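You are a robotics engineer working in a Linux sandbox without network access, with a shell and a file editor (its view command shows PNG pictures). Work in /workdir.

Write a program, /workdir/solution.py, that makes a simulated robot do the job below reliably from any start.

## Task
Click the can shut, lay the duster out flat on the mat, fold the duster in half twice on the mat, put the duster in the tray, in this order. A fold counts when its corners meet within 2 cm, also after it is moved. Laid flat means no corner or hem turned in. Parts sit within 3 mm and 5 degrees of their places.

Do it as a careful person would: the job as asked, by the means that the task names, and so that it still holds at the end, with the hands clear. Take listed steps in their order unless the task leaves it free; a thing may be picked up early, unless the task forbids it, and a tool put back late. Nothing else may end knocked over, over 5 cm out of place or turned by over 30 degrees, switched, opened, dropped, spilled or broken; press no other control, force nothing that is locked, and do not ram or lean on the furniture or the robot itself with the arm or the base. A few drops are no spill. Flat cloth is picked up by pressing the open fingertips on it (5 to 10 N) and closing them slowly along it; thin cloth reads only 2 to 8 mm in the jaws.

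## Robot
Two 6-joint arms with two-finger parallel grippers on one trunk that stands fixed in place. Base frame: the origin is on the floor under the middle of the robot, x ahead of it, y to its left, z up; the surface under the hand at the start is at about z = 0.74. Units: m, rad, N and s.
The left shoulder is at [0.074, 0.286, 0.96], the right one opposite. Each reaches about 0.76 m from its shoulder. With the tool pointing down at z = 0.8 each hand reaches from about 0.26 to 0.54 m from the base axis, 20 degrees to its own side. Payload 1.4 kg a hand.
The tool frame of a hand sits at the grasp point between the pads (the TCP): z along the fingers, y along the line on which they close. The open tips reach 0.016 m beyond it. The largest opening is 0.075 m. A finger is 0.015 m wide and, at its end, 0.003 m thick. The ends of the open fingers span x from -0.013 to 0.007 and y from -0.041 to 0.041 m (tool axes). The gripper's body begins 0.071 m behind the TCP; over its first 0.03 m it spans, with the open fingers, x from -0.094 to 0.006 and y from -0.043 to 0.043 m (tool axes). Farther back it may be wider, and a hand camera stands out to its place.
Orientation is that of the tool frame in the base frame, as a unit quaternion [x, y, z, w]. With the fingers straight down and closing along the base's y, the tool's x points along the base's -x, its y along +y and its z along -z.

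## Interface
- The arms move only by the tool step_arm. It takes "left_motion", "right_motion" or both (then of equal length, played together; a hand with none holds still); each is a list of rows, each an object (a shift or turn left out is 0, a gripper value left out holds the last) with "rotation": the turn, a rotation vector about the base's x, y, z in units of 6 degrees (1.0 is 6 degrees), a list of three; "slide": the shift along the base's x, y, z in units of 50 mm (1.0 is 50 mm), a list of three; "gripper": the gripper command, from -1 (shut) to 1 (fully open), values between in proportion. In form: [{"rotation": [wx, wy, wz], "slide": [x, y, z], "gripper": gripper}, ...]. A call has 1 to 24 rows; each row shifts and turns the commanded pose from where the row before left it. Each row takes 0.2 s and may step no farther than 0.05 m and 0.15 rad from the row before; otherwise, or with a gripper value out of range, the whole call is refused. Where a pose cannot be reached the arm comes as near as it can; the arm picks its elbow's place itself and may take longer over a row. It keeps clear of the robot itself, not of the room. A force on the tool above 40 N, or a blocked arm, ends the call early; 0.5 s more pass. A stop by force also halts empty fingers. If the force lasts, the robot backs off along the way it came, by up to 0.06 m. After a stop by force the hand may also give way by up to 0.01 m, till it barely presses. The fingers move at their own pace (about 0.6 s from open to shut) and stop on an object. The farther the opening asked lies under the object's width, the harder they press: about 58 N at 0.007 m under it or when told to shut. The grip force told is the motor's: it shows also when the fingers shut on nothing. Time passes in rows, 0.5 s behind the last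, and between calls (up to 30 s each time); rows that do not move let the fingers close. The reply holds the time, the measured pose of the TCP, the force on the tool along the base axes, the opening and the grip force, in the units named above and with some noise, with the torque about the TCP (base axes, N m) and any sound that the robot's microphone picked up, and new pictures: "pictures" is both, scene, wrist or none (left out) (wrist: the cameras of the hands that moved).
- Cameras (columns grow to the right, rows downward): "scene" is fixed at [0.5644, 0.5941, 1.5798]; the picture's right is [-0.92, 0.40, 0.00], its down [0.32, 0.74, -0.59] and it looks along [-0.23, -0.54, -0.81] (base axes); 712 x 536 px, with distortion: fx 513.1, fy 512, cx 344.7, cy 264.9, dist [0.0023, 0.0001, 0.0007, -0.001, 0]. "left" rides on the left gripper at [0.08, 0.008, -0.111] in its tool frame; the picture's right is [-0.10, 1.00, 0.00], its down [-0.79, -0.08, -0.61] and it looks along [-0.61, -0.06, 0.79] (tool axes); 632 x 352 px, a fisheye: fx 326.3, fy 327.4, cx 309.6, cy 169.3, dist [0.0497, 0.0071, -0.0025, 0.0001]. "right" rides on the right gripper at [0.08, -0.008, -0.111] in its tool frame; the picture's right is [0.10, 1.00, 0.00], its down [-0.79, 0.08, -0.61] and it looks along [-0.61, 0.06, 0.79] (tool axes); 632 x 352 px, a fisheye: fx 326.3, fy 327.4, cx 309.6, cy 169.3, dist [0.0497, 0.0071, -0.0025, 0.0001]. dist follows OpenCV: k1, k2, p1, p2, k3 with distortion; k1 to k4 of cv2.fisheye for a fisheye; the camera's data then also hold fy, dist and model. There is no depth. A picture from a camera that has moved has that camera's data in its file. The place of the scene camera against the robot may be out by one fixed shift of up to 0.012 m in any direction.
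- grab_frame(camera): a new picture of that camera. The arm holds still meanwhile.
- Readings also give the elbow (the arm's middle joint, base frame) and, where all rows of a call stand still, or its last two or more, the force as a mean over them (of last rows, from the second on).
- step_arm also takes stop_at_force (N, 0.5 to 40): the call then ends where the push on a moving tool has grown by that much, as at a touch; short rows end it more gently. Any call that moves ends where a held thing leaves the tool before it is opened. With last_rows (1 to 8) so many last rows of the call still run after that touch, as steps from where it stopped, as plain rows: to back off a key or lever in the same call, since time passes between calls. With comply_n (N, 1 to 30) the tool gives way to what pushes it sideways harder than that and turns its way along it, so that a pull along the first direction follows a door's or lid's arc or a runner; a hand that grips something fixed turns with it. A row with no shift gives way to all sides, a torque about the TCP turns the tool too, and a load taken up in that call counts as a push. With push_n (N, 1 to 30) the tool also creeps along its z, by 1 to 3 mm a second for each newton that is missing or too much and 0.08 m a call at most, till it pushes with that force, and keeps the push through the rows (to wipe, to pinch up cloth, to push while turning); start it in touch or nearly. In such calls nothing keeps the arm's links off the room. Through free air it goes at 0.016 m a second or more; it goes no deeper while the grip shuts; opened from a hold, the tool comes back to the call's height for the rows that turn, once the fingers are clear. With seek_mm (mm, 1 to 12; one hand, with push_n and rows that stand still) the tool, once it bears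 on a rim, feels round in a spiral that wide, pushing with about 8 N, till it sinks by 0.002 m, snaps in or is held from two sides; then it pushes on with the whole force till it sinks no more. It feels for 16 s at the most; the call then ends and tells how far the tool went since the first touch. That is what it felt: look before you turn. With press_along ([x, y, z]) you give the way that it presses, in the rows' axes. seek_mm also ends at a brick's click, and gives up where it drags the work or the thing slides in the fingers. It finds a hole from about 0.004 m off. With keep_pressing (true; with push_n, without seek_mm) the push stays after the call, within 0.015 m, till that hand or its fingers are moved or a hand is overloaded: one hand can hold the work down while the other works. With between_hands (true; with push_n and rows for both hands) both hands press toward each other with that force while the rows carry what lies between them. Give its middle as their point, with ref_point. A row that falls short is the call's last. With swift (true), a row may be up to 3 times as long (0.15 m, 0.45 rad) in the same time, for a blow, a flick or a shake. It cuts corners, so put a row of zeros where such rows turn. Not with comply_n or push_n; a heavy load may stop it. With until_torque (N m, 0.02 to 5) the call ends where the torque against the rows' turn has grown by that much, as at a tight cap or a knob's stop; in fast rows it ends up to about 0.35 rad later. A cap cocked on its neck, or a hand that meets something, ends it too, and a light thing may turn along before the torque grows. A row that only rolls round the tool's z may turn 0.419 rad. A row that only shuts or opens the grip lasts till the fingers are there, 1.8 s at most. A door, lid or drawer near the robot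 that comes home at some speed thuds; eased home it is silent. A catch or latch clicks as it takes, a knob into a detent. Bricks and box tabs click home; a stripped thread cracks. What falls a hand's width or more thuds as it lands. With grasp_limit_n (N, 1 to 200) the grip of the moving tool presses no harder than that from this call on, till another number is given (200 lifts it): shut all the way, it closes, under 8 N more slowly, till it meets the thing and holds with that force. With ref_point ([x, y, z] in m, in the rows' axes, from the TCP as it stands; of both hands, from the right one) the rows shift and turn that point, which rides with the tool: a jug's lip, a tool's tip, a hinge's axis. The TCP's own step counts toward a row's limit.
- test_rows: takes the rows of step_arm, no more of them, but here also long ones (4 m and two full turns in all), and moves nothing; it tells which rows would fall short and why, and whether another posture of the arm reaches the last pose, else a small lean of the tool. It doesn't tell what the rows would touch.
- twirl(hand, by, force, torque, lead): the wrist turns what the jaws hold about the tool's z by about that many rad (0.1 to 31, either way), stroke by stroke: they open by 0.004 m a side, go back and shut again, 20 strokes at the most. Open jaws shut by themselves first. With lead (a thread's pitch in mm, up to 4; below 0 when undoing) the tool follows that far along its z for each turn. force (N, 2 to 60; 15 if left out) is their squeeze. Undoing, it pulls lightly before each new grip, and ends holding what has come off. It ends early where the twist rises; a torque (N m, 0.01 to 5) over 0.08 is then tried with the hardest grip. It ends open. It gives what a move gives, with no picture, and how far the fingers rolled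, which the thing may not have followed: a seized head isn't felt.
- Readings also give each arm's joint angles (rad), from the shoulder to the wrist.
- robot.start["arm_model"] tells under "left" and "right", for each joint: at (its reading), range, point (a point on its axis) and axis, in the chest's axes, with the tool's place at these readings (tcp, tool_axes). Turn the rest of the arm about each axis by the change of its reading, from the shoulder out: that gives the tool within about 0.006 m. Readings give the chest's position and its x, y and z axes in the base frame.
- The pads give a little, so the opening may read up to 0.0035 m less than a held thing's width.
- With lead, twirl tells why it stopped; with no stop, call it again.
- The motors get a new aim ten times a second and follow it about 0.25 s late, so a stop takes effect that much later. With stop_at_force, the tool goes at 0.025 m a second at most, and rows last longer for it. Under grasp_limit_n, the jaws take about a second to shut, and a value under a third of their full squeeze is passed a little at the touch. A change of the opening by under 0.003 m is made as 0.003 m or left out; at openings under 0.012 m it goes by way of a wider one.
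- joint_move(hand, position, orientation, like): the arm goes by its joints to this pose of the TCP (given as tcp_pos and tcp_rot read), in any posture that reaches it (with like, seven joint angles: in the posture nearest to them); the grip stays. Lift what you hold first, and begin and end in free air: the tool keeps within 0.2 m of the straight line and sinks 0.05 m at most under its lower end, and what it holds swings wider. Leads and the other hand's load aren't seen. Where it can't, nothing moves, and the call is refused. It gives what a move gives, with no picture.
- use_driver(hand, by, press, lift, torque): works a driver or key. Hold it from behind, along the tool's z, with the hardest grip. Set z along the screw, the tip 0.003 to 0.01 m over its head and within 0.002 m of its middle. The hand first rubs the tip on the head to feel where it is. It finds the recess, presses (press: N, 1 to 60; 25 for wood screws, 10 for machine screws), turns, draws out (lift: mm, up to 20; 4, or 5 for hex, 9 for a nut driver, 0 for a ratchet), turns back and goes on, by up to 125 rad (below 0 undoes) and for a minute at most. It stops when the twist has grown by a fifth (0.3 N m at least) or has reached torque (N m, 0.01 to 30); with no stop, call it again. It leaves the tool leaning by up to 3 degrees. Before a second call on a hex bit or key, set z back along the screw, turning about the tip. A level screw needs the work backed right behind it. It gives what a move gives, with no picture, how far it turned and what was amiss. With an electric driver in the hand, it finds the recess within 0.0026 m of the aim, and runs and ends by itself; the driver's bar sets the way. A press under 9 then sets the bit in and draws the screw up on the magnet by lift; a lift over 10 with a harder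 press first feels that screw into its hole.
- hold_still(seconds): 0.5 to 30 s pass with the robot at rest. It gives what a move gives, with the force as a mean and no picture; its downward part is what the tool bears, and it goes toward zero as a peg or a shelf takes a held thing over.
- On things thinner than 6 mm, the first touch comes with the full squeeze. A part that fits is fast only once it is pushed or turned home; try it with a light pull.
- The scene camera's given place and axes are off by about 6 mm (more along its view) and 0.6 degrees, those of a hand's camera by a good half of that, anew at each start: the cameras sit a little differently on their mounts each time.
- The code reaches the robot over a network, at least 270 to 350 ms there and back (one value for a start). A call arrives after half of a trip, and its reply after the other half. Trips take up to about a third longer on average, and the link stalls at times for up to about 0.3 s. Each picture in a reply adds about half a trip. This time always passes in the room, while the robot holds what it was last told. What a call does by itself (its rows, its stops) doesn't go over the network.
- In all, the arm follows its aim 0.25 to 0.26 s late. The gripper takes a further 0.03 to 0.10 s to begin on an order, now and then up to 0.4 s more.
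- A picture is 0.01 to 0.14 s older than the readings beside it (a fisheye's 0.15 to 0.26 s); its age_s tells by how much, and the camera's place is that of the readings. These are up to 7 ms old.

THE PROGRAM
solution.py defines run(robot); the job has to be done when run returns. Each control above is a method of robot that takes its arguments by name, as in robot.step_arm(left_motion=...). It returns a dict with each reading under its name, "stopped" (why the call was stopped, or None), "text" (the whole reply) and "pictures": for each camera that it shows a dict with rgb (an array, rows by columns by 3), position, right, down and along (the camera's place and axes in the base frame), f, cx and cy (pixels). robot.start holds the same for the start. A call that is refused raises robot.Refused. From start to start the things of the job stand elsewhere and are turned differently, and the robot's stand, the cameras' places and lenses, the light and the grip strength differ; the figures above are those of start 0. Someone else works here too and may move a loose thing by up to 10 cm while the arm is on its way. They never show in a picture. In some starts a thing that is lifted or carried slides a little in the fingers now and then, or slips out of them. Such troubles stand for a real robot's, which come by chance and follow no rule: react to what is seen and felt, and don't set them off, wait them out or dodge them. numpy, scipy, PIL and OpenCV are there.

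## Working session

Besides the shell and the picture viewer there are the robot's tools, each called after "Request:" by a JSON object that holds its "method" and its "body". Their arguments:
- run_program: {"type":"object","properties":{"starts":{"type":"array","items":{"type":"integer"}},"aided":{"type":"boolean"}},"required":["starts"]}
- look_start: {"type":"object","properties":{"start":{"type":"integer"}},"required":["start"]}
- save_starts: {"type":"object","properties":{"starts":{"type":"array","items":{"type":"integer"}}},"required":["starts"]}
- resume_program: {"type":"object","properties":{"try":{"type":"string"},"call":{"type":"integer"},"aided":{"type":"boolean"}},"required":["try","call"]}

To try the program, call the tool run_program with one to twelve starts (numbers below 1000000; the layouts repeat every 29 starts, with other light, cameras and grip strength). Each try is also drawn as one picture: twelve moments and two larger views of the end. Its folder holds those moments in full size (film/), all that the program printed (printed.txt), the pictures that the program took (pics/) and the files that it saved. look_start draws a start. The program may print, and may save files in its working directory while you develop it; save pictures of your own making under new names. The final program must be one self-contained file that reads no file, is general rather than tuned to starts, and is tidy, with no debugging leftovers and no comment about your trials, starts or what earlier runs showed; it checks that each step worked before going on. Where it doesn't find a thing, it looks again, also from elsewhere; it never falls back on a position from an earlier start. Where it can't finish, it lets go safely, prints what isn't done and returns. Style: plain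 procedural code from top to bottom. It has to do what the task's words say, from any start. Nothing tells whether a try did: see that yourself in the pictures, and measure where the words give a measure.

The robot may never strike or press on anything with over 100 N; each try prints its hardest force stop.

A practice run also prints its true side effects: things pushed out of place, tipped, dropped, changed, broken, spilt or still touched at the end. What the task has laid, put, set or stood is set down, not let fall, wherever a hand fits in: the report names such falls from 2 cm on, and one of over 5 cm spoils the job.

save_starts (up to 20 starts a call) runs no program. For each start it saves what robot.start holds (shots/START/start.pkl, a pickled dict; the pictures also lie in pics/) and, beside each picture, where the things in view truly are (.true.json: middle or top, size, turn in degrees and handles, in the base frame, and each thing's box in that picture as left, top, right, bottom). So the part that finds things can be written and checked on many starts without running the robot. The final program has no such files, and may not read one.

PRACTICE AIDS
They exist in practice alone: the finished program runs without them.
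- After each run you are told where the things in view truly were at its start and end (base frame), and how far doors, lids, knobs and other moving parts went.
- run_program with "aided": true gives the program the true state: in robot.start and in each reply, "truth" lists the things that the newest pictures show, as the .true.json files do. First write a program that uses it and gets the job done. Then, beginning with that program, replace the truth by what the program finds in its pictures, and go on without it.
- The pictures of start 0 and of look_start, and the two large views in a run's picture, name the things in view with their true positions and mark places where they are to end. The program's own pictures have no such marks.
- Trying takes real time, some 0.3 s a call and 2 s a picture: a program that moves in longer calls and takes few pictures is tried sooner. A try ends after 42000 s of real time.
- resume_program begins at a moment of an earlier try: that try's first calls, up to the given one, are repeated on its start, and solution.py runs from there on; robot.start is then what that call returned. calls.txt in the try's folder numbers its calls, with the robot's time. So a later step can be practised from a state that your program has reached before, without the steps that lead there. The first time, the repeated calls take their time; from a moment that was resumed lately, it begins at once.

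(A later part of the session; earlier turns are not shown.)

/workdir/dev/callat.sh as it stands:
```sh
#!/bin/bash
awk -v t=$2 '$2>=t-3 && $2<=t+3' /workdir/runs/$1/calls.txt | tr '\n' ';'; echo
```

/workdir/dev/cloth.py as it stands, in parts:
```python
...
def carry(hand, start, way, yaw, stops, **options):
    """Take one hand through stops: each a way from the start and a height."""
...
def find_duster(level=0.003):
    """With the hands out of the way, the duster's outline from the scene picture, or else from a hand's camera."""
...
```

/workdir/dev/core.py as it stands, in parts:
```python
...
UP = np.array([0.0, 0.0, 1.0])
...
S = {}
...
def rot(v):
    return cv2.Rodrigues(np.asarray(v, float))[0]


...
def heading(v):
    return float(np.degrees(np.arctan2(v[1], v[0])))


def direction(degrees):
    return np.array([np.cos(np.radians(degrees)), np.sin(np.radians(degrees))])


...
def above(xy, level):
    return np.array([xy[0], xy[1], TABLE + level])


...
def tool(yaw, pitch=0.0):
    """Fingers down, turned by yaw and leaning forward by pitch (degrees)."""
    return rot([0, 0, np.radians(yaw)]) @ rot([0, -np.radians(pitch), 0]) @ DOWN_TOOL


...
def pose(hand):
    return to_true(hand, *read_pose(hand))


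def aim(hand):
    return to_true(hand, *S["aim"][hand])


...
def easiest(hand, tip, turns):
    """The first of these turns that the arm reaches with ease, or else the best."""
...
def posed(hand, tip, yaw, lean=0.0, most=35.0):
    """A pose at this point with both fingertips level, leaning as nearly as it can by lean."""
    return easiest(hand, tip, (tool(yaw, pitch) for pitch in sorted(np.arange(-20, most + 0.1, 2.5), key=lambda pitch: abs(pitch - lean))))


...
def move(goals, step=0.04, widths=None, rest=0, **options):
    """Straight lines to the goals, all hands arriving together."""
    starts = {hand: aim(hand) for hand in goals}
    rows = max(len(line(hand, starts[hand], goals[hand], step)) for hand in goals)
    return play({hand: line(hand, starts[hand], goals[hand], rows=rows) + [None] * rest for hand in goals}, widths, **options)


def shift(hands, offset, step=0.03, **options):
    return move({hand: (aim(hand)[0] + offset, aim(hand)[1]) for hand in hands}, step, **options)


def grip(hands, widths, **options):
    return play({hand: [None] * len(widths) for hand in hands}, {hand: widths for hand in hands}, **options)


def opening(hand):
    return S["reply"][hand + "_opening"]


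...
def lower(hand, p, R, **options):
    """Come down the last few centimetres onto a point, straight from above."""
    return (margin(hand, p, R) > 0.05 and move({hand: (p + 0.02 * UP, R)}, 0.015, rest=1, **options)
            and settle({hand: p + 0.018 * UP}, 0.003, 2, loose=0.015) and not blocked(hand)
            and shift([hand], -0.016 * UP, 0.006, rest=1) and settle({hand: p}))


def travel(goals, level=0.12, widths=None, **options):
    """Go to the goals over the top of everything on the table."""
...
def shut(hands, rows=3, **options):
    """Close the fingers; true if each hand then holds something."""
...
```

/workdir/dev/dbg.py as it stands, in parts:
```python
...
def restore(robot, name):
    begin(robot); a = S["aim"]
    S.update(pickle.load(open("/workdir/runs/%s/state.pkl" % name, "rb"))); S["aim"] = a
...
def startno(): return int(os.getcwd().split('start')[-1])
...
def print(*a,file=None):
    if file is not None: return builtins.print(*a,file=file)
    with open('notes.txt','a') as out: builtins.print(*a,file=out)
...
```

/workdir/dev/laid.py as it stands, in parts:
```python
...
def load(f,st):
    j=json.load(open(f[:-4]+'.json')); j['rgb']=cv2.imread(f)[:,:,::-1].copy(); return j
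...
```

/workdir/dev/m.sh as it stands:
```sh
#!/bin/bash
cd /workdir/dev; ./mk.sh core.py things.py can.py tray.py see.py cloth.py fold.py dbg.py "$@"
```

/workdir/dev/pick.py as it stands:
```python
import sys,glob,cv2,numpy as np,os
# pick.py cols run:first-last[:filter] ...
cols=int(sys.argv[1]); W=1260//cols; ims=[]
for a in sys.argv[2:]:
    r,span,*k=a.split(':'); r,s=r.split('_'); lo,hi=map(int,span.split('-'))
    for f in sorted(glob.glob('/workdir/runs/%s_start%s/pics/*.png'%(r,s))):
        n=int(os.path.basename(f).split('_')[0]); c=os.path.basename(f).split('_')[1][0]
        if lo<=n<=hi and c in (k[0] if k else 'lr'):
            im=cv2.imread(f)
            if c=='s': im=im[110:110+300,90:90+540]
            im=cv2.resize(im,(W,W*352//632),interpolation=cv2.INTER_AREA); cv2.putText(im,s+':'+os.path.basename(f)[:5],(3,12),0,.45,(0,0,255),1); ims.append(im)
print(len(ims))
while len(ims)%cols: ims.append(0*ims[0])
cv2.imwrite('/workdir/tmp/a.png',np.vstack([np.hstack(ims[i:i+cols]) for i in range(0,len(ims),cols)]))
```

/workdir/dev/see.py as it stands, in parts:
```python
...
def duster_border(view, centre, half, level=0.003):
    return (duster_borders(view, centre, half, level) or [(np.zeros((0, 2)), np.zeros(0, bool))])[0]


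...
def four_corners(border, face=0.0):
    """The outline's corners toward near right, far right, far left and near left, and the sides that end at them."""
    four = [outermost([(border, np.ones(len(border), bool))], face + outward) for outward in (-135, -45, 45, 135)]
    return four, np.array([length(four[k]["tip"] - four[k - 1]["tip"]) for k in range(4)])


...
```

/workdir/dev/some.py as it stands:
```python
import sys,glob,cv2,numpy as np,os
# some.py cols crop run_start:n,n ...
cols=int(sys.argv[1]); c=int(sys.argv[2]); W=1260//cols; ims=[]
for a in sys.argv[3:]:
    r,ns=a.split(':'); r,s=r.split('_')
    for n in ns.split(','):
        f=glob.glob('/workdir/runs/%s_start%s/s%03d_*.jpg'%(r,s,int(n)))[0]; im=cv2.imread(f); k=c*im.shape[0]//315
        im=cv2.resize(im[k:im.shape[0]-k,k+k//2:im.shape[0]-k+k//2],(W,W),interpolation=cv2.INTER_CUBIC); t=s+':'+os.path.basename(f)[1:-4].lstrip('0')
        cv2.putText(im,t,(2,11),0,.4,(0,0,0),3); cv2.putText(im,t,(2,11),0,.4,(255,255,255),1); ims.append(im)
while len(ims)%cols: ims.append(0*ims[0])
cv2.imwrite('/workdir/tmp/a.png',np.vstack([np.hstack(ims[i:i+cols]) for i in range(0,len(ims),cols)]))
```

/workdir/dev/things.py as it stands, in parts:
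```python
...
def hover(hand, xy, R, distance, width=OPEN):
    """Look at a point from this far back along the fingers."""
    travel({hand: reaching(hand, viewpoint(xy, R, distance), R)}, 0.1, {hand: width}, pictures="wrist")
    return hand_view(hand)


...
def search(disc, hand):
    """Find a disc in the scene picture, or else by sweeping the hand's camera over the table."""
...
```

View /workdir/tmp/a.png

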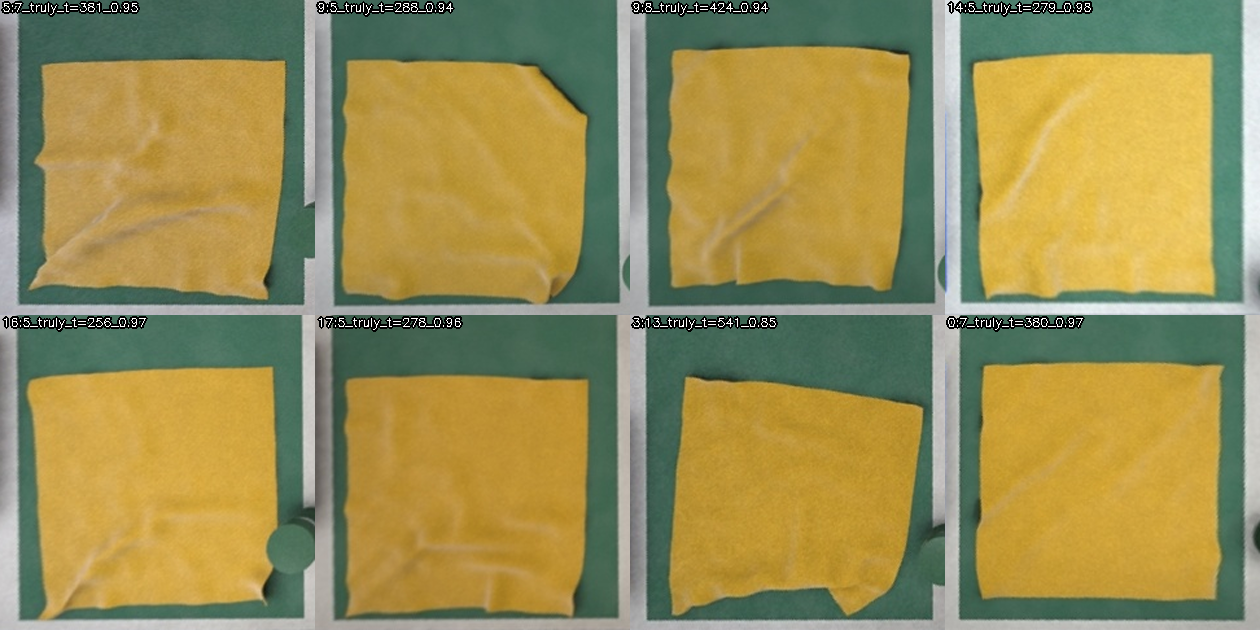

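```bash
cd /workdir/dev; for s in 0 21 8 11; do echo "-- $s"; grep -E 'scoop' ../runs/072_start$s/log.txt | head -12 | tail -7 | cut -c1-130; done; python3 - <<'P'
import glob,cv2,numpy as np,json,os
ims=[]
for s in (0,21,8,11,14,1):
    r='/workdir/runs/072_start%d'%s
    t=[float(l.split()[0]) for l in open(r+'/log.txt') if 'carry<fold_again' in l][0]
    fs=sorted(glob.glob(r+'/pics/*left.png'))
    js=[json.load(open(f[:-4]+'.json')) for f in fs]
    if s==0: print(js[0].keys())
    L=[l for l in open(r+'/log.txt')]
    n=sum(1 for l in L if float(l.split()[0])>t and (l.split()[1] in('fold_again<run','carry<stow') or 'hover' in l.split()[1]))
    f=fs[-1-n]; im=cv2.resize(cv2.imread(f),(420,234)); cv2.putText(im,'%d '%s+os.path.basename(f),(3,12),0,.45,(0,0,255),1); ims.append(im)
cv2.imwrite('/workdir/tmp/a.png',np.vstack([np.hstack(ims[:3]),np.hstack(ims[3:])]))
P
```

```text
-- 0
479 lower<scoop l [386 -80  51] d[ -1   4 -19] y0 p21 r7.9 f[1 0 2] o44.8  
482 lower<scoop l [385 -77  15] d[ -1   5 -21] y0 p21 r7.8 f[0 0 1] o44.8  
486 scoop<fold_again l [384 -76   2] d[ 0  5 -9] y0 p21 r7.8 f[-2  1  4] o44.8  
487 scoop<fold_again l [385 -78   0] d[-1  7 -9] y0 p21 r7.5 f[-1  2  5] o30.0  
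488 scoop<fold_again l [387 -80  -1] d[-3 11 -9] y0 p21 r7.0 f[-1 -2  7] o15.2  
490 scoop<fold_again l [390 -80   0] d[-6 15 -8] y-0 p22 r6.9 f[ 0 -4 10] o2.6  
491 shut<scoop l [390 -80   0] d[-6 15 -8] y-0 p22 r6.9 f[ 1 -3 10] o2.6  
-- 21
391 lower<scoop l [403  12  50] d[ -3   7 -17] y-2 p1 r8.6 f[ 0 -1  2] o54.6  
395 lower<scoop l [402  19  21] d[ -2   4 -17] y-2 p1 r9.0 f[-2  1  1] o54.6  
400 scoop<fold_again l [401  19   2] d[-5  6 -9] y-2 p1 r8.6 f[-1  0  4] o54.3  
401 scoop<fold_again l [402  18   1] d[-7  7 -8] y-2 p1 r8.2 f[ 1 -1  6] o36.4  
403 scoop<fold_again l [403  15  -1] d[-7 11 -8] y-2 p2 r7.6 f[ 1 -2  6] o18.7  
404 scoop<fold_again l [404  13  -1] d[-8 17 -8] y-2 p2 r6.7 f[ 2 -3  9] o3.4  
406 shut<scoop l [404  13  -1] d[-8 17 -8] y-2 p2 r6.7 f[ 4 -4  9] o3.4  
-- 8
369 lower<scoop l [368  19  38] d[-6  9 -7] y-4 p1 r8.7 f[ 0 -1  1] o45.1  
373 lower<scoop l [363  28  23] d[-3  4 -4] y-4 p0 r9.4 f[-2  2  2] o45.1  
379 scoop<fold_again l [363  28   1] d[-7  6 -8] y-4 p0 r8.9 f[-1  1  1] o45.1  
380 scoop<fold_again l [365  27  -1] d[-9  7 -8] y-4 p1 r8.6 f[0 0 3] o29.9  
382 scoop<fold_again l [366  26  -2] d[-9  9 -8] y-4 p1 r8.5 f[ 1 -1  6] o15.4  
383 scoop<fold_again l [371  27   4] d[-15  10  -8] y-4 p2 r8.6 f[1 0 8] o2.6  
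384 shut<scoop l [371  27   4] d[-15  10  -8] y-4 p2 r8.6 f[0 0 7] o2.6  
-- 11
351 lower<scoop l [344 -18  40] d[-3  5 -7] y-4 p1 r8.3 f[-1 -1  1] o55.1  
355 lower<scoop l [342 -16  19] d[-3  5 -7] y-5 p1 r8.5 f[-2  0  1] o55.1  
361 scoop<fold_again l [340 -14   1] d[-3  6 -8] y-5 p1 r8.4 f[-1  0  4] o54.7  
363 scoop<fold_again l [341 -15  -1] d[-5  7 -8] y-5 p1 r8.2 f[-1  1  4] o36.9  
364 scoop<fold_again l [342 -17  -2] d[-5 10 -8] y-5 p1 r7.5 f[-3  1  5] o18.2  
366 scoop<fold_again l [347 -16   4] d[-10  12  -7] y-5 p2 r7.3 f[ 4  1 15] o2.3  
367 shut<scoop l [348 -15   2] d[-12  11  -5] y-4 p2 r7.3 f[0 0 9] o2.3  
dict_keys(['position', 'right', 'down', 'along', 'f', 'cx', 'cy', 'fy', 'dist', 'model', 'age_s'])
```

View /workdir/tmp/a.png

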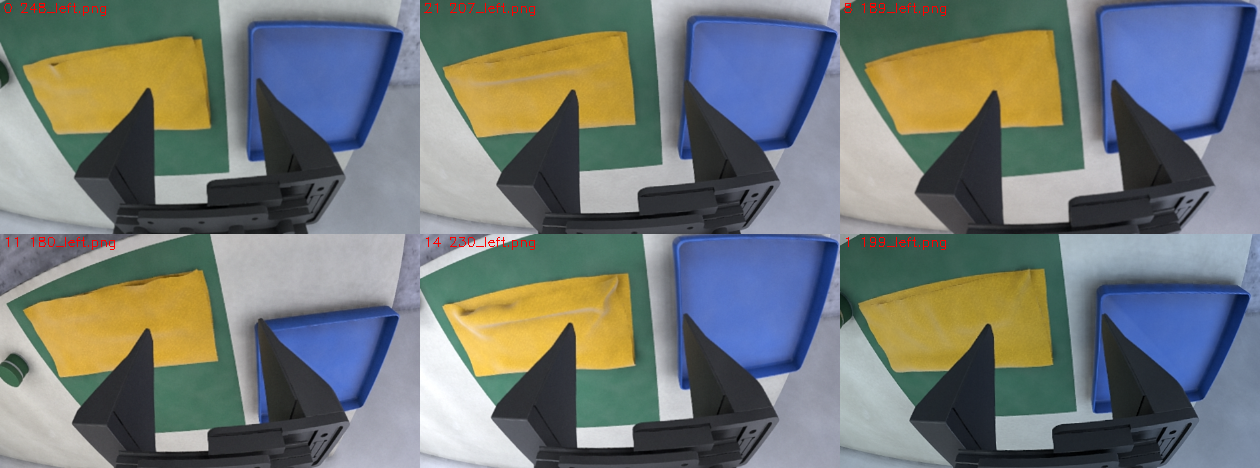

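```bash
cd /workdir/dev; python3 - <<'P'
import glob,cv2,numpy as np,os
ims=[]
for s,n in ((0,248),(21,207),(8,182),(11,180),(14,230),(1,199)):
    fs=[f for f in sorted(glob.glob('/workdir/runs/072_start%d/pics/*left.png'%s)) if int(os.path.basename(f)[:3])>n]
    for f in (fs[0],fs[1],fs[3]):
        im=cv2.resize(cv2.imread(f)[::-1,::-1][70:,60:-60],(420,231)); cv2.putText(im,'%d '%s+os.path.basename(f),(3,12),0,.45,(0,0,255),1); ims.append(im)
cv2.imwrite('/workdir/tmp/a.png',np.vstack([np.hstack(ims[i:i+3]) for i in range(0,15,3)]))
P
```

```text
(no output)
```

View /workdir/tmp/a.png

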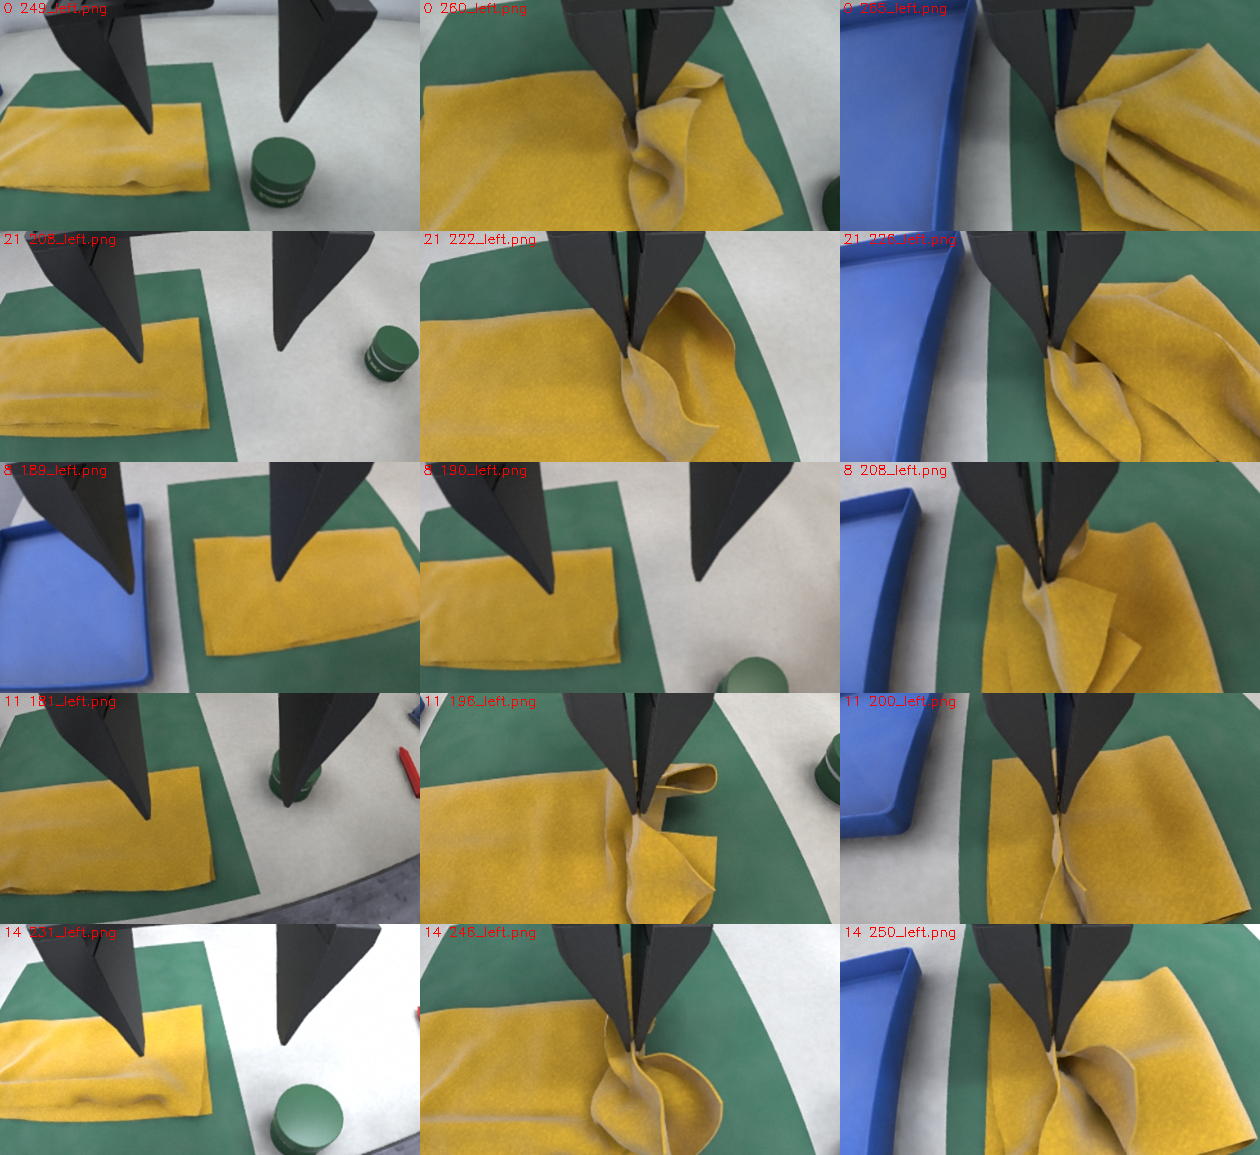

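```bash
cd /workdir/dev; for s in 21 0 11 8; do grep '== once' ../runs/072_start$s/notes.txt; t=$(grep '== once' ../runs/072_start$s/notes.txt | sed 's/.*t=//'); ./callat.sh 072_start$s $t; done
cat > e36.py <<'P'
V={}; LIMIT=9999
def film(hand,tag):
    im=S['reply']['pictures'][hand]['rgb'][::-1,::-1,::-1]; COUNT[0]+=1; cv2.imwrite('w%03d_%s.jpg'%(COUNT[0],tag),im)
def scoop_test(hand, spot, inward, yaw, wide, tilt, stay, push, tag, steps=4):
    """stay: 0 centre stays, 1 inner finger stays"""
    way, drop = direction(inward), wide / 2 * np.radians(tilt); P={"push_n": push, "press_along": [0, 0, -1]}
    start, slant = spot + (wide / 2 - 0.008) * way, rot(-np.radians(tilt) * np.r_[direction(inward + 90), 0])
    R = easiest(hand, above(start, 0), (slant @ tool(yaw, lean) for lean in range(0, 40, 3)))[1]
    travel({hand: (above(start - 0.004 * way, 0.05), R)}, 0.06, {hand: wide})
    if not lower(hand, above(start, 0.008 + drop), R): print('nolower'); return
    grip([hand], [wide] * 7, pictures='wrist', **P); film(hand,tag)
    for k in range(1,steps+1):
        behind = (start - pose(hand)[0][:2]) @ way + stay*wide/2*k/steps
        move({hand: (aim(hand)[0] + np.r_[behind * way, -drop / steps], R)}, 0.02, {hand: wide*(1-k/steps)}, rest=2, pictures='wrist', **P); film(hand,'%.0f'%((pose(hand)[0][:2] - spot) @ way * 1000))
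    shut([hand], 1); here=pose(hand)[0][:2]
    carry(hand, here, way, yaw, [(0.01, 0.03),(0.025,0.045)], pictures="wrist"); film(hand,'o%.1f'%(opening(hand)*1000))
    carry(hand, here, way, yaw, [(0.0, 0.025),(-0.01,0.012)]); grip([hand],[0.03,0.05,0.05]); shift([hand],np.r_[-0.015*way,0.0],0.01); shift([hand],0.06*UP)
def edge_at(hand, spot, inward, yaw):
    border, sure = duster_border(hover(hand, spot, posed(hand, above(spot, 0.1), yaw)[1], 0.1, 0.07), spot, 0.1, 0.003)
    edge = (border - spot)[sure & (np.abs((border - spot) @ direction(inward+90)) < 0.015)] @ direction(inward)
    return spot + np.clip(edge.min() if len(edge) else 0.0, -0.03, 0.03) * direction(inward)
def scoop_series(variants):
    for k,(wide,tilt,stay,push) in enumerate(variants):
        t=np.array([c['tip'] for c in four_corners(find_duster()[0])[0]]); face=heading(t[3]-t[0])-90
        spot,inward,yaw=[(0.6*t[0]+0.4*t[1],face+90,face),(0.6*t[3]+0.4*t[2],face-90,face),(0.5*t[0]+0.5*t[3],face,face-90)][k%3]
        scoop_test('left',edge_at('left',spot,inward,yaw),inward,yaw,wide,tilt,stay,push,'w%d_t%d_s%.1f_p%d'%(wide*1000,tilt,stay,push))
def run(robot):
    restore(robot,'072_start%d'%startno())
    scoop_series([(0.055,10,0,7),(0.055,3,1,4),(0.055,10,1,4),(0.055,3,0,7),(0.055,25,1,4)])
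P
./m.sh e36.py
```

```text
== once t=379
172 378.8 s step_arm;173 379.1 s grab_frame;174 380.2 s grab_frame;
== once t=466
212 466.5 s step_arm;213 466.9 s grab_frame;214 468.2 s grab_frame;
== once t=338
149 338.4 s step_arm;150 338.9 s grab_frame;151 340.0 s grab_frame;
== once t=357
159 356.7 s step_arm;160 357.1 s grab_frame;161 358.4 s grab_frame;
dups ['play', 'report', 'pairs']
```

Request:
{"method": "resume_program", "body": {"try": "072_start21", "call": 172, "aided": true}}

```text
start 21: the program ran to its end; ended at 565 s after 97 calls; force stops 0; side effects: none; picture: runs/073_start21/film.png
truly, at the start (base frame, m): wax can middle [0.376, -0.226, 0.759], turned 168.0 degrees; wax can lid middle [0.322, -0.085, 0.746], turned -122.0 degrees; duster middle [0.544, -0.151, 0.762], its own corners [[0.505, -0.119, 0.741], [0.457, -0.181, 0.756], [0.578, -0.111, 0.757], [0.607, -0.052, 0.745]], 21% lying open; mat top [0.41, 0.155, 0.74], turned -90.0 degrees; tray top [0.441, 0.404, 0.744], turned -129.0 degrees; crayon middle [0.321, -0.311, 0.748], turned -20.0 degrees; blue shorts middle [0.425, -0.575, 0.766], its own corners (two of the hem, then the upper outer ends) [[0.453, -0.498, 0.741], [0.461, -0.675, 0.741], [0.42, -0.564, 0.761], [0.45, -0.555, 0.768]], the middle of its top edge [0.465, -0.504, 0.765], 21% lying open; tray middle [0.441, 0.404, 0.755], turned -129.0 degrees
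truly, at the end (base frame, m): wax can middle [0.376, -0.226, 0.759], turned 168.0 degrees; wax can lid middle [0.376, -0.226, 0.777], turned -157.0 degrees; duster middle [0.428, 0.114, 0.747], its own corners [[0.346, 0.23, 0.744], [0.372, -0.026, 0.745], [0.342, 0.003, 0.741], [0.346, 0.226, 0.741]], 43% lying open; mat top [0.41, 0.155, 0.74], turned -90.0 degrees; tray top [0.455, 0.476, 0.744], turned -94.0 degrees; tray middle [0.455, 0.476, 0.755], turned -94.0 degrees; crayon middle [0.321, -0.311, 0.748], turned -20.0 degrees; blue shorts middle [0.425, -0.575, 0.766], its own corners (two of the hem, then the upper outer ends) [[0.453, -0.498, 0.741], [0.461, -0.675, 0.741], [0.42, -0.564, 0.761], [0.45, -0.555, 0.768]], the middle of its top edge [0.465, -0.504, 0.765], 21% lying open
```

```bash
cd /workdir/dev; cat > wf.py <<'P'
import sys,glob,cv2,numpy as np,os
# wf.py cols run_start ... : the filmed wrist crops
cols=int(sys.argv[1]); W=1260//cols; ims=[]
for a in sys.argv[2:]:
    for f in sorted(glob.glob('/workdir/runs/%s_start%s/w*.jpg'%tuple(a.split('_')))):
        im=cv2.resize(cv2.imread(f)[150:310,205:445],(W,W*2//3),interpolation=cv2.INTER_CUBIC); t=a.split('_')[1]+':'+os.path.basename(f)[5:-4]
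        cv2.putText(im,t,(2,11),0,.4,(0,0,0),3); cv2.putText(im,t,(2,11),0,.4,(255,255,255),1); ims.append(im)
while len(ims)%cols: ims.append(0*ims[0])
cv2.imwrite('/workdir/tmp/a.png',np.vstack([np.hstack(ims[i:i+cols]) for i in range(0,len(ims),cols)]))
P
python3 wf.py 6 073_21
```

```text
(no output)
```

View /workdir/tmp/a.png

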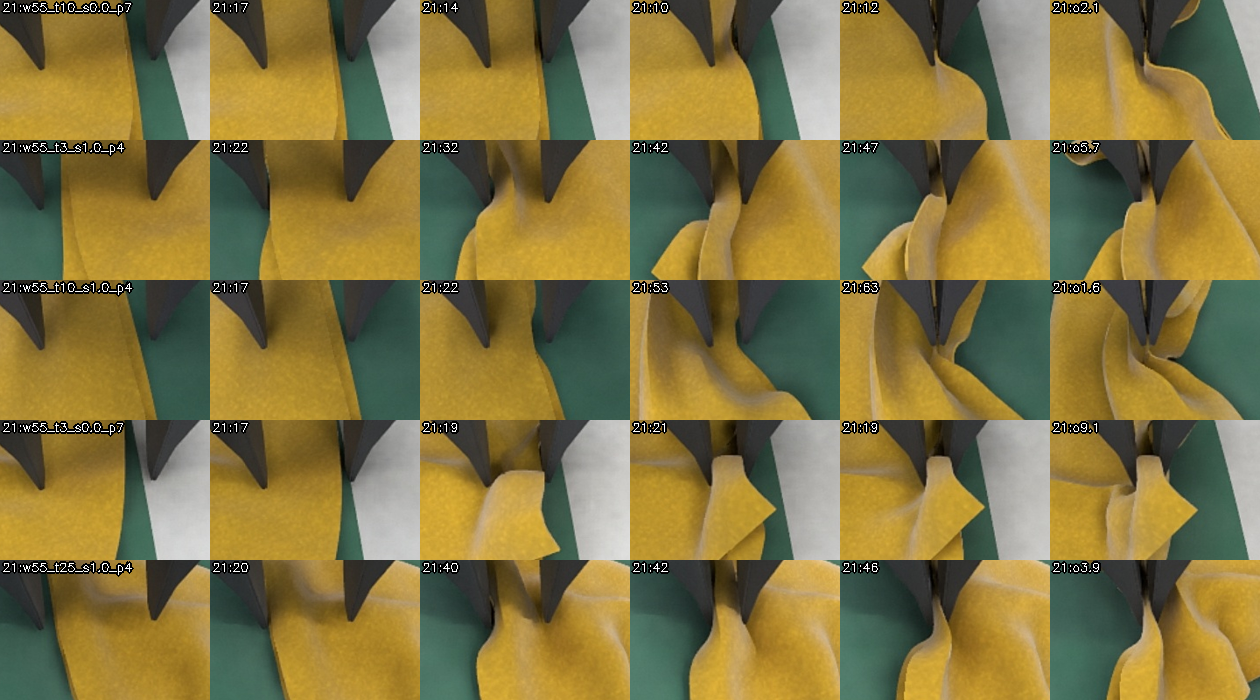

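```bash
cd /workdir/dev; python3 some.py 5 50 072_1:11,12,13,14,15 072_8:11,12,13,14,15 072_11:11,12,13,14,15 072_14:13,14,15,16,17; grep -E 'fold_again' ../runs/072_start8/log.txt | tail -13 | cut -c1-100
```

```text
380 scoop<fold_again l [365  27  -1] d[-9  7 -8] y-4 p1 r8.6 f[0 0 3] o29.9  
382 scoop<fold_again l [366  26  -2] d[-9  9 -8] y-4 p1 r8.5 f[ 1 -1  6] o15.4  
383 scoop<fold_again l [371  27   4] d[-15  10  -8] y-4 p2 r8.6 f[1 0 8] o2.6  
387 carry<fold_again l [383  96  49] d[-6  1 26] y-4 p-0 r0.4 f[ 2 -2 -1] o2.6  
391 carry<fold_again l [389 217  72] d[-4 -2 24] y-2 p-1 r0.7 f[ 3 -1 -1] o2.6  
394 fold_again<run l [394 257  43] d[-9  1  9] y-2 p1 r0.3 f[0 0 2] o2.6  
395 fold_again<run l [388 262  26] d[-9  2 11] y-2 p1 r0.2 f[0 0 2] o2.6  
397 fold_again<run l [389 271  26] d[-9  1 13] y-2 p1 r0.1 f[0 0 0] o2.6  
399 fold_again<run l [389 280  26] d[-9  1 15] y-2 p1 r0.1 f[-2  0  0] o2.6  
402 fold_again<run l [389 280  26] d[-8  1 15] y-2 p1 r0.1 f[-2  0  0] o29.7  
404 fold_again<run l [388 318  27] d[-5  2 14] y-2 p1 r0.2 f[-3  0  0] o29.7  
412 pat<fold_again l [335 299   1] d[ -6   1 -12] y-47 p0 r0.2 f[0 0 8] o0.0  
414 pat<fold_again l [330 299  63] d[-1  1  6] y-47 p-0 r-0.2 f[ 0  0 -2] o0.0  
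```

View /workdir/tmp/a.png

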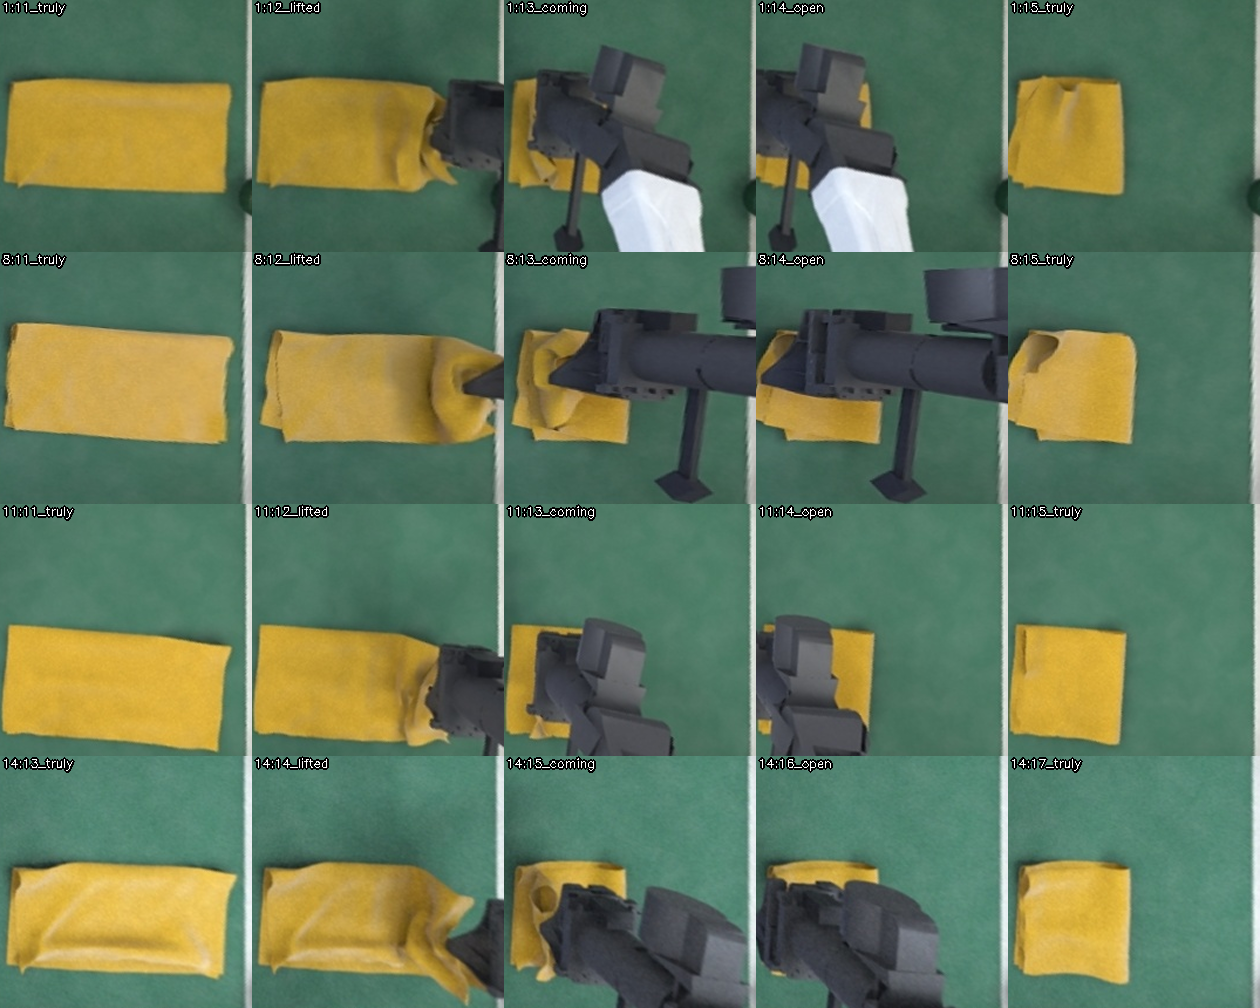

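```bash
cd /workdir/runs; for s in 3 28; do echo "-- $s"; grep -A14 -m1 'hover<take_hem\|travel<hover.*y-80' 072_start$s/log.txt | cut -c1-140; grep -A5 -m1 ' tail' 072_start$s/notes.txt; done; echo; grep -m8 lay_out 072_start0/log.txt | cut -c1-220; cd ../dev; python3 - <<'P'
import glob,cv2,numpy as np,os,json
ims=[]
for s in (3,28):
    fs=sorted(glob.glob('/workdir/runs/072_start%d/pics/*left.png'%s))
    fs=[f for f in fs if abs(json.load(open(f[:-4]+'.json'))['along'][1]+0.6)<0.12 and int(os.path.basename(f)[:3])>30][:3]
    for f in fs:
        im=cv2.resize(cv2.imread(f)[::-1,::-1],(420,234)); cv2.putText(im,'%d '%s+os.path.basename(f),(3,12),0,.45,(0,0,255),1); ims.append(im)
cv2.imwrite('/workdir/tmp/a.png',np.vstack([np.hstack(ims[i:i+3]) for i in range(0,6,3)]))
P
```

```text
-- 3
 tail (array([0.448, 0.125]), 87, (0.12, 0.12), 0.306)
 pinch left yaw -114 lean -0 z -0.1 o 0.0
 pinch left yaw -114 lean -0 z -0.8 o 0.0
#3 hang 0.15 [27, 25, 18, 17, 3, 39] z [19 46 21  7]
 regrip (array([0.35 , 0.037]), 90, (0.06, 0.08))
 pinch right yaw -21 lean -0 z 2.8 o 0.0
-- 28
 tail (array([0.306, 0.141]), 79, (0.08, 0.16), 0.31)
 pinch left yaw -100 lean -0 z 1.1 o 0.0
 pinch left yaw -100 lean -0 z 0.2 o 2.2
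flat? 0.208 [0.12  0.095 0.146 0.156] [(95, 1), (90, 3), (94, 1), (118, 2)] 0.018
#4 truly t=271 0.20 [5, 13, 13, 15, 9, 15] z [0 2 0 0]
 crept 0 0.0009

330 sweep<lay_out l [373 264 146] d[ 2 -2 20] y-37 p-2 r-0.7 f[-1 -1 -2] o2.2 r [374  16 150] d[ 2  1 18] y35 p7 r0.9 f[-2  0 -1] o2.2  
333 sweep<lay_out l [361 187 321] d[-1  2 19] y-35 p25 r5.5 f[-1  1 -2] o2.2 r [363 -66 320] d[-3 -5 18] y35 p27 r1.1 f[1 3 1] o2.2  
341 sweep<lay_out l [378 192  96] d[ 2  2 18] y-36 p-2 r-1.3 f[ 4 -2  0] o1.9 r [382 -72  94] d[-2 -4 19] y35 p0 r0.6 f[3 1 1] o2.2  
344 sweep<lay_out l [250 191  16] d[ 0  3 13] y-36 p-1 r-1.3 f[ 2 -2 -1] o1.9 r [249 -74  11] d[ 1 -2 20] y35 p-0 r0.9 f[ 2  3 -2] o2.2  
```

View /workdir/tmp/a.png

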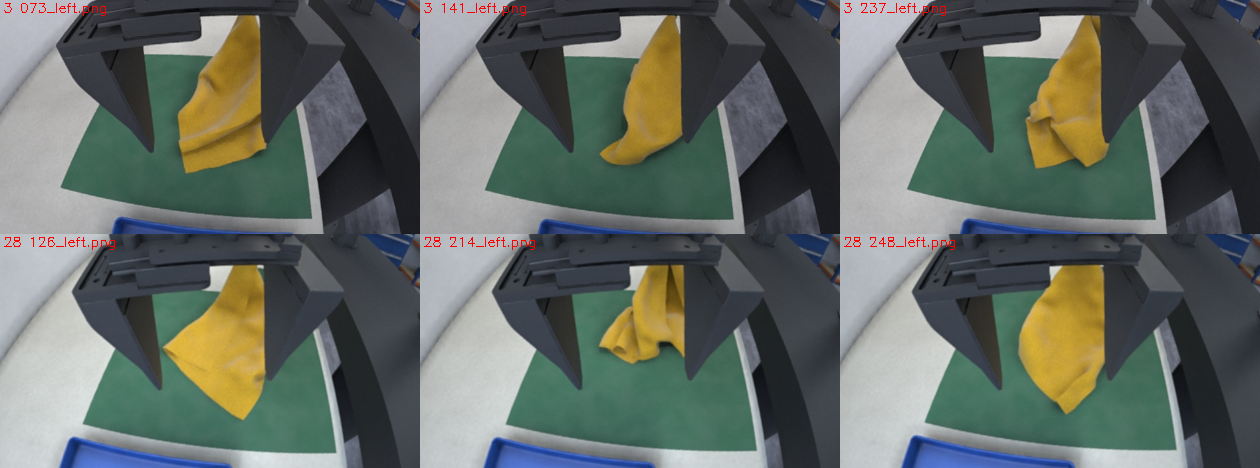

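```bash
cd /workdir/runs; grep -n -m1 'take_hem' 072_start28/log.txt | cut -c1-20; grep -E 'pinch<take_hem|shut<pinch|take_neighbour' 072_start28/log.txt | head -12 | cut -c1-250; echo; grep -E 'take_neighbour|lay_out' 072_start0/log.txt | head -8 | cut -c1-250; sed -n 1,22p 072_start0/notes.txt | cut -c1-150 | tail -14;  sed -n 1,18p 072_start28/notes.txt | cut -c1-150 | tail -11
```

```text
86:196 trail<take_he
124 shut<pinch r [ 442 -241   11] d[-6 -1 -8] y9 p1 r0.4 f[0 0 1] o0.0  
226 pinch<take_hem l [354  92   1] d[ 0  8 -9] y-100 p1 r0.1 f[0 0 7] o40.0  
234 shut<pinch l [357  92   1] d[-4  8 -9] y-100 p1 r0.8 f[-1  0 10] o1.4  
236 pinch<take_hem l [353  97   4] d[ 1  3 16] y-100 p-0 r-0.5 f[ 2 -2 -2] o0.0  
245 pinch<take_hem l [351  86   1] d[-4  6 -9] y-100 p1 r0.4 f[-2  1  5] o40.0  
248 shut<pinch l [354  85   0] d[-7  6 -9] y-100 p0 r1.2 f[-1  1  9] o2.2  
250 pinch<take_hem l [349  90   2] d[-2  2 18] y-100 p-0 r-0.1 f[ 1 -1  0] o2.2  
253 sweep<take_neighbour l [303 130 200] d[ 2  2 18] y-61 p-1 r-0.5 f[-1  0 -1] o2.2 r [ 304 -128  202] d[1 1 1] y61 p1 r0.1 f[-2 -2 -2] o0.7  
255 sweep<take_neighbour l [247 146 278] d[-2  7 10] y-60 p15 r4.6 f[ 2 -1  2] o2.2 r [ 249 -144  271] d[-4 -4  0] y60 p10 r-3.2 f[1 1 1] o0.7  
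256 sweep<take_neighbour l [260 153 227] d[0 0 0] y-50 p6 r1.0 f[-1  0  0] o2.2 r [ 261 -150  226] d[0 0 0] y50 p-0 r0.3 f[-1 -2 -1] o0.0 STOP stopped in row 4 (right hand): the held thing left the tool; the commanded pose is now the measured one 
434 shut<pinch r [ 336 -121    0] d[ 1 -4 -9] y23 p0 r1.3 f[-3 -2  9] o3.4  
465 pinch<take_hem l [373  82   1] d[-3  6 -9] y-105 p1 r0.7 f[-1  0  7] o40.0  

184 sweep<take_neighbour l [304 181 201] d[ 1  3 14] y-62 p-1 r-1.1 f[-1  0 -2] o2.2 r [304 -77 205] d[1 2 1] y60 p1 r0.2 f[-2 -3 -1] o1.9  
186 sweep<take_neighbour l [247 198 279] d[-2  6  5] y-60 p16 r8.7 f[2 1 2] o2.2 r [249 -91 269] d[-4 -5  2] y60 p10 r-1.6 f[2 2 2] o1.9  
190 sweep<take_neighbour l [513 200  53] d[2 5 1] y-51 p2 r1.3 f[-6  2  0] o2.2 r [509 -94  54] d[ 6 -2 -2] y50 p9 r-3.6 f[-5 -2  1] o1.9  
192 take_neighbour<open_out l [518 198  32] d[-3  6 -7] y-51 p3 r1.7 f[0 0 1] o2.2  
194 take_neighbour<open_out l [519 198  31] d[-4  6 -7] y-51 p3 r1.7 f[0 0 1] o40.3  
330 sweep<lay_out l [373 264 146] d[ 2 -2 20] y-37 p-2 r-0.7 f[-1 -1 -2] o2.2 r [374  16 150] d[ 2  1 18] y35 p7 r0.9 f[-2  0 -1] o2.2  
333 sweep<lay_out l [361 187 321] d[-1  2 19] y-35 p25 r5.5 f[-1  1 -2] o2.2 r [363 -66 320] d[-3 -5 18] y35 p27 r1.1 f[1 3 1] o2.2  
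341 sweep<lay_out l [378 192  96] d[ 2  2 18] y-36 p-2 r-1.3 f[ 4 -2  0] o1.9 r [382 -72  94] d[-2 -4 19] y35 p0 r0.6 f[3 1 1] o2.2  
 crept 3 0.0019
#2 hang 0.12 [21, 14, 12, 22, 33, 3] z [42 21  9 20]
 tail (array([0.322, 0.191]), 85, (0.08, 0.16), 0.308)
 pinch left yaw -96 lean -0 z 2.6 o 2.2
 next (array([0.311, 0.025]), 92, (0.16, 0.25), 0.232)
#3 wedge 0.66 [23, 13, 28, 22, 35, 16] z [4 0 3 0]
 pinch left yaw 16 lean -0 z 1.6 o 0.0
 pinch left yaw 18 lean -0 z 1.6 o 0.0
 pinch left yaw 14 lean -0 z 1.3 o 0.0
flat? 0.681 [0.284 0.279 0.31  0.147] [(89, 3), (73, 4), (125, 0), (92, 7)] 0.020
#4 truly t=261 0.72 [28, 13, 29, 27, 41, 19] z [0 0 0 0]
 side R -65
#5 turned 0.74 [27, 14, 29, 29, 40, 20] z [1 0 0 0]
 pinch right yaw 7 lean -0 z -1.1 o 2.6
 pinch right yaw 9 lean -0 z 10.5 o 0.0
flat? 0.274 [0.209 0.126 0.141 0.109] [(88, 3), (180, 20), (99, 4), (52, 0)] 0.185
#2 truly t=129 0.24 [9, 16, 9, 11, 11, 19] z [0 1 0 0]
 crept 7 0.0013
#3 hang 0.14 [11, 17, 23, 28, 8, 37] z [16  7 21 44]
 tail (array([0.306, 0.141]), 79, (0.08, 0.16), 0.31)
 pinch left yaw -100 lean -0 z 1.1 o 0.0
 pinch left yaw -100 lean -0 z 0.2 o 2.2
flat? 0.208 [0.12  0.095 0.146 0.156] [(95, 1), (90, 3), (94, 1), (118, 2)] 0.018
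#4 truly t=271 0.20 [5, 13, 13, 15, 9, 15] z [0 2 0 0]
 crept 0 0.0009
```

```bash
cd /workdir/dev; awk '$1>=196 && $1<=232' ../runs/072_start0/log.txt | cut -c1-110 | grep -v settle; ls ../runs/072_start0/pics | grep left | sed -n 6,16p | tr '\n' ' '; python3 pick.py 3 072_0:78-112:l
```

```text
197 travel<hover l [274  74 151] d[-2  5  9] y-31 p0 r-0.5 f[ 2 -2  0] o75.1  
202 travel<hover l [308  17  72] d[ 0  5 -2] y15 p1 r-1.3 f[ 1 -1  1] o40.0  
204 lower<pinch l [320  19  29] d[ 0  6 -1] y15 p0 r-1.2 f[-1  0  1] o40.0  
206 lower<pinch l [321  24  10] d[-2  8 -1] y15 p1 r-1.5 f[ 0 -1  2] o40.0  
210 pinch<take_corner l [320  25   2] d[-2  8 -9] y15 p1 r-1.5 f[-1  0  7] o40.0  
213 shut<pinch l [320  24   2] d[-3  9 -9] y15 p0 r-2.1 f[-1  1  8] o0.0  
214 pinch<take_corner l [317  27   3] d[ 0  5 17] y15 p-0 r-1.1 f[ 3 -2  0] o0.0  
217 travel<hover l [309  17  68] d[-2  4  2] y17 p0 r-1.6 f[0 0 1] o40.0  
219 lower<pinch l [316  15  25] d[0 7 3] y17 p0 r-1.4 f[-1  0  2] o40.0  
223 lower<pinch l [318  20  16] d[-1  8  2] y17 p0 r-1.7 f[-1 -1  1] o40.0  
226 pinch<take_corner l [317  22   2] d[-2  8 -9] y17 p0 r-1.7 f[0 0 7] o40.0  
229 shut<pinch l [317  22   2] d[-2  9 -9] y17 p0 r-2.0 f[-1  1  8] o0.0  
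231 pinch<take_corner l [311  27   3] d[ 3  3 17] y17 p-1 r-0.4 f[ 1 -1 -2] o0.0  
004_left.png 006_left.json 006_left.png 007_left.json 007_left.png 092_left.json 092_left.png 111_left.json 111_left.png 113_left.json 113_left.png 2
```

View /workdir/tmp/a.png

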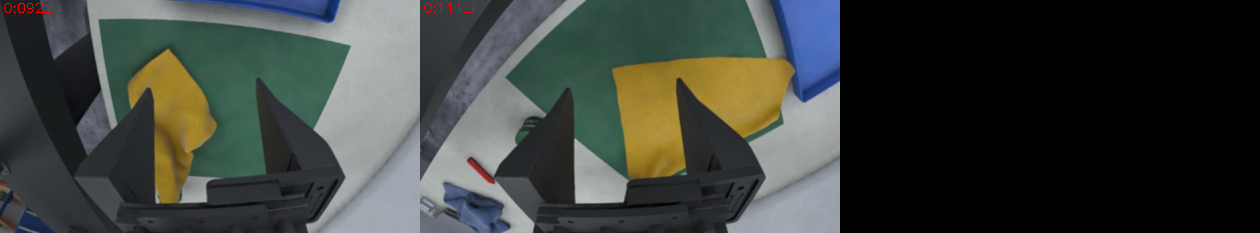

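```bash
cd /workdir/dev; python3 pick.py 3 072_0:113-140:l; cat ../runs/07[02]_*/notes.txt | grep '^ pinch' | awk '{o=$NF; k=(o<0.8)?"miss":(o<1.6?"thin":(o<3?"two":"more")); c[$2" "k]++} END{for(k in c) print k,c[k]}' | sort; cat ../runs/07[02]_*/log.txt | grep 'shut<pinch' | python3 -c "
import sys,re,numpy as np
R=[(float(re.search(r' r(-?[\d.]+) f',l)[1]),float(re.search(r' p(-?\d+) ',l)[1]),float(re.search(r' o([\d.]+)',l)[1])) for l in sys.stdin]
R=np.array(R)
for lo,hi in ((0,.5),(.5,1),(1,1.5),(1.5,2),(2,9)):
    m=(abs(R[:,0])>=lo)&(abs(R[:,0])<hi); print('roll',lo,m.sum(),(R[m,2]<0.8).sum())
for lo,hi in ((-30,-3),(-3,3),(3,10),(10,50)):
    m=(R[:,1]>=lo)&(R[:,1]<hi); print('lean',lo,m.sum(),(R[m,2]<0.8).sum())
"
```

```text
3
left miss 33
left more 6
left thin 10
left two 114
right miss 10
right more 14
right thin 8
right two 67
roll 0 100 8
roll 0.5 41 7
roll 1 60 11
roll 1.5 24 9
roll 2 53 7
lean -30 14 1
lean -3 228 36
lean 3 7 0
lean 10 29 5
```

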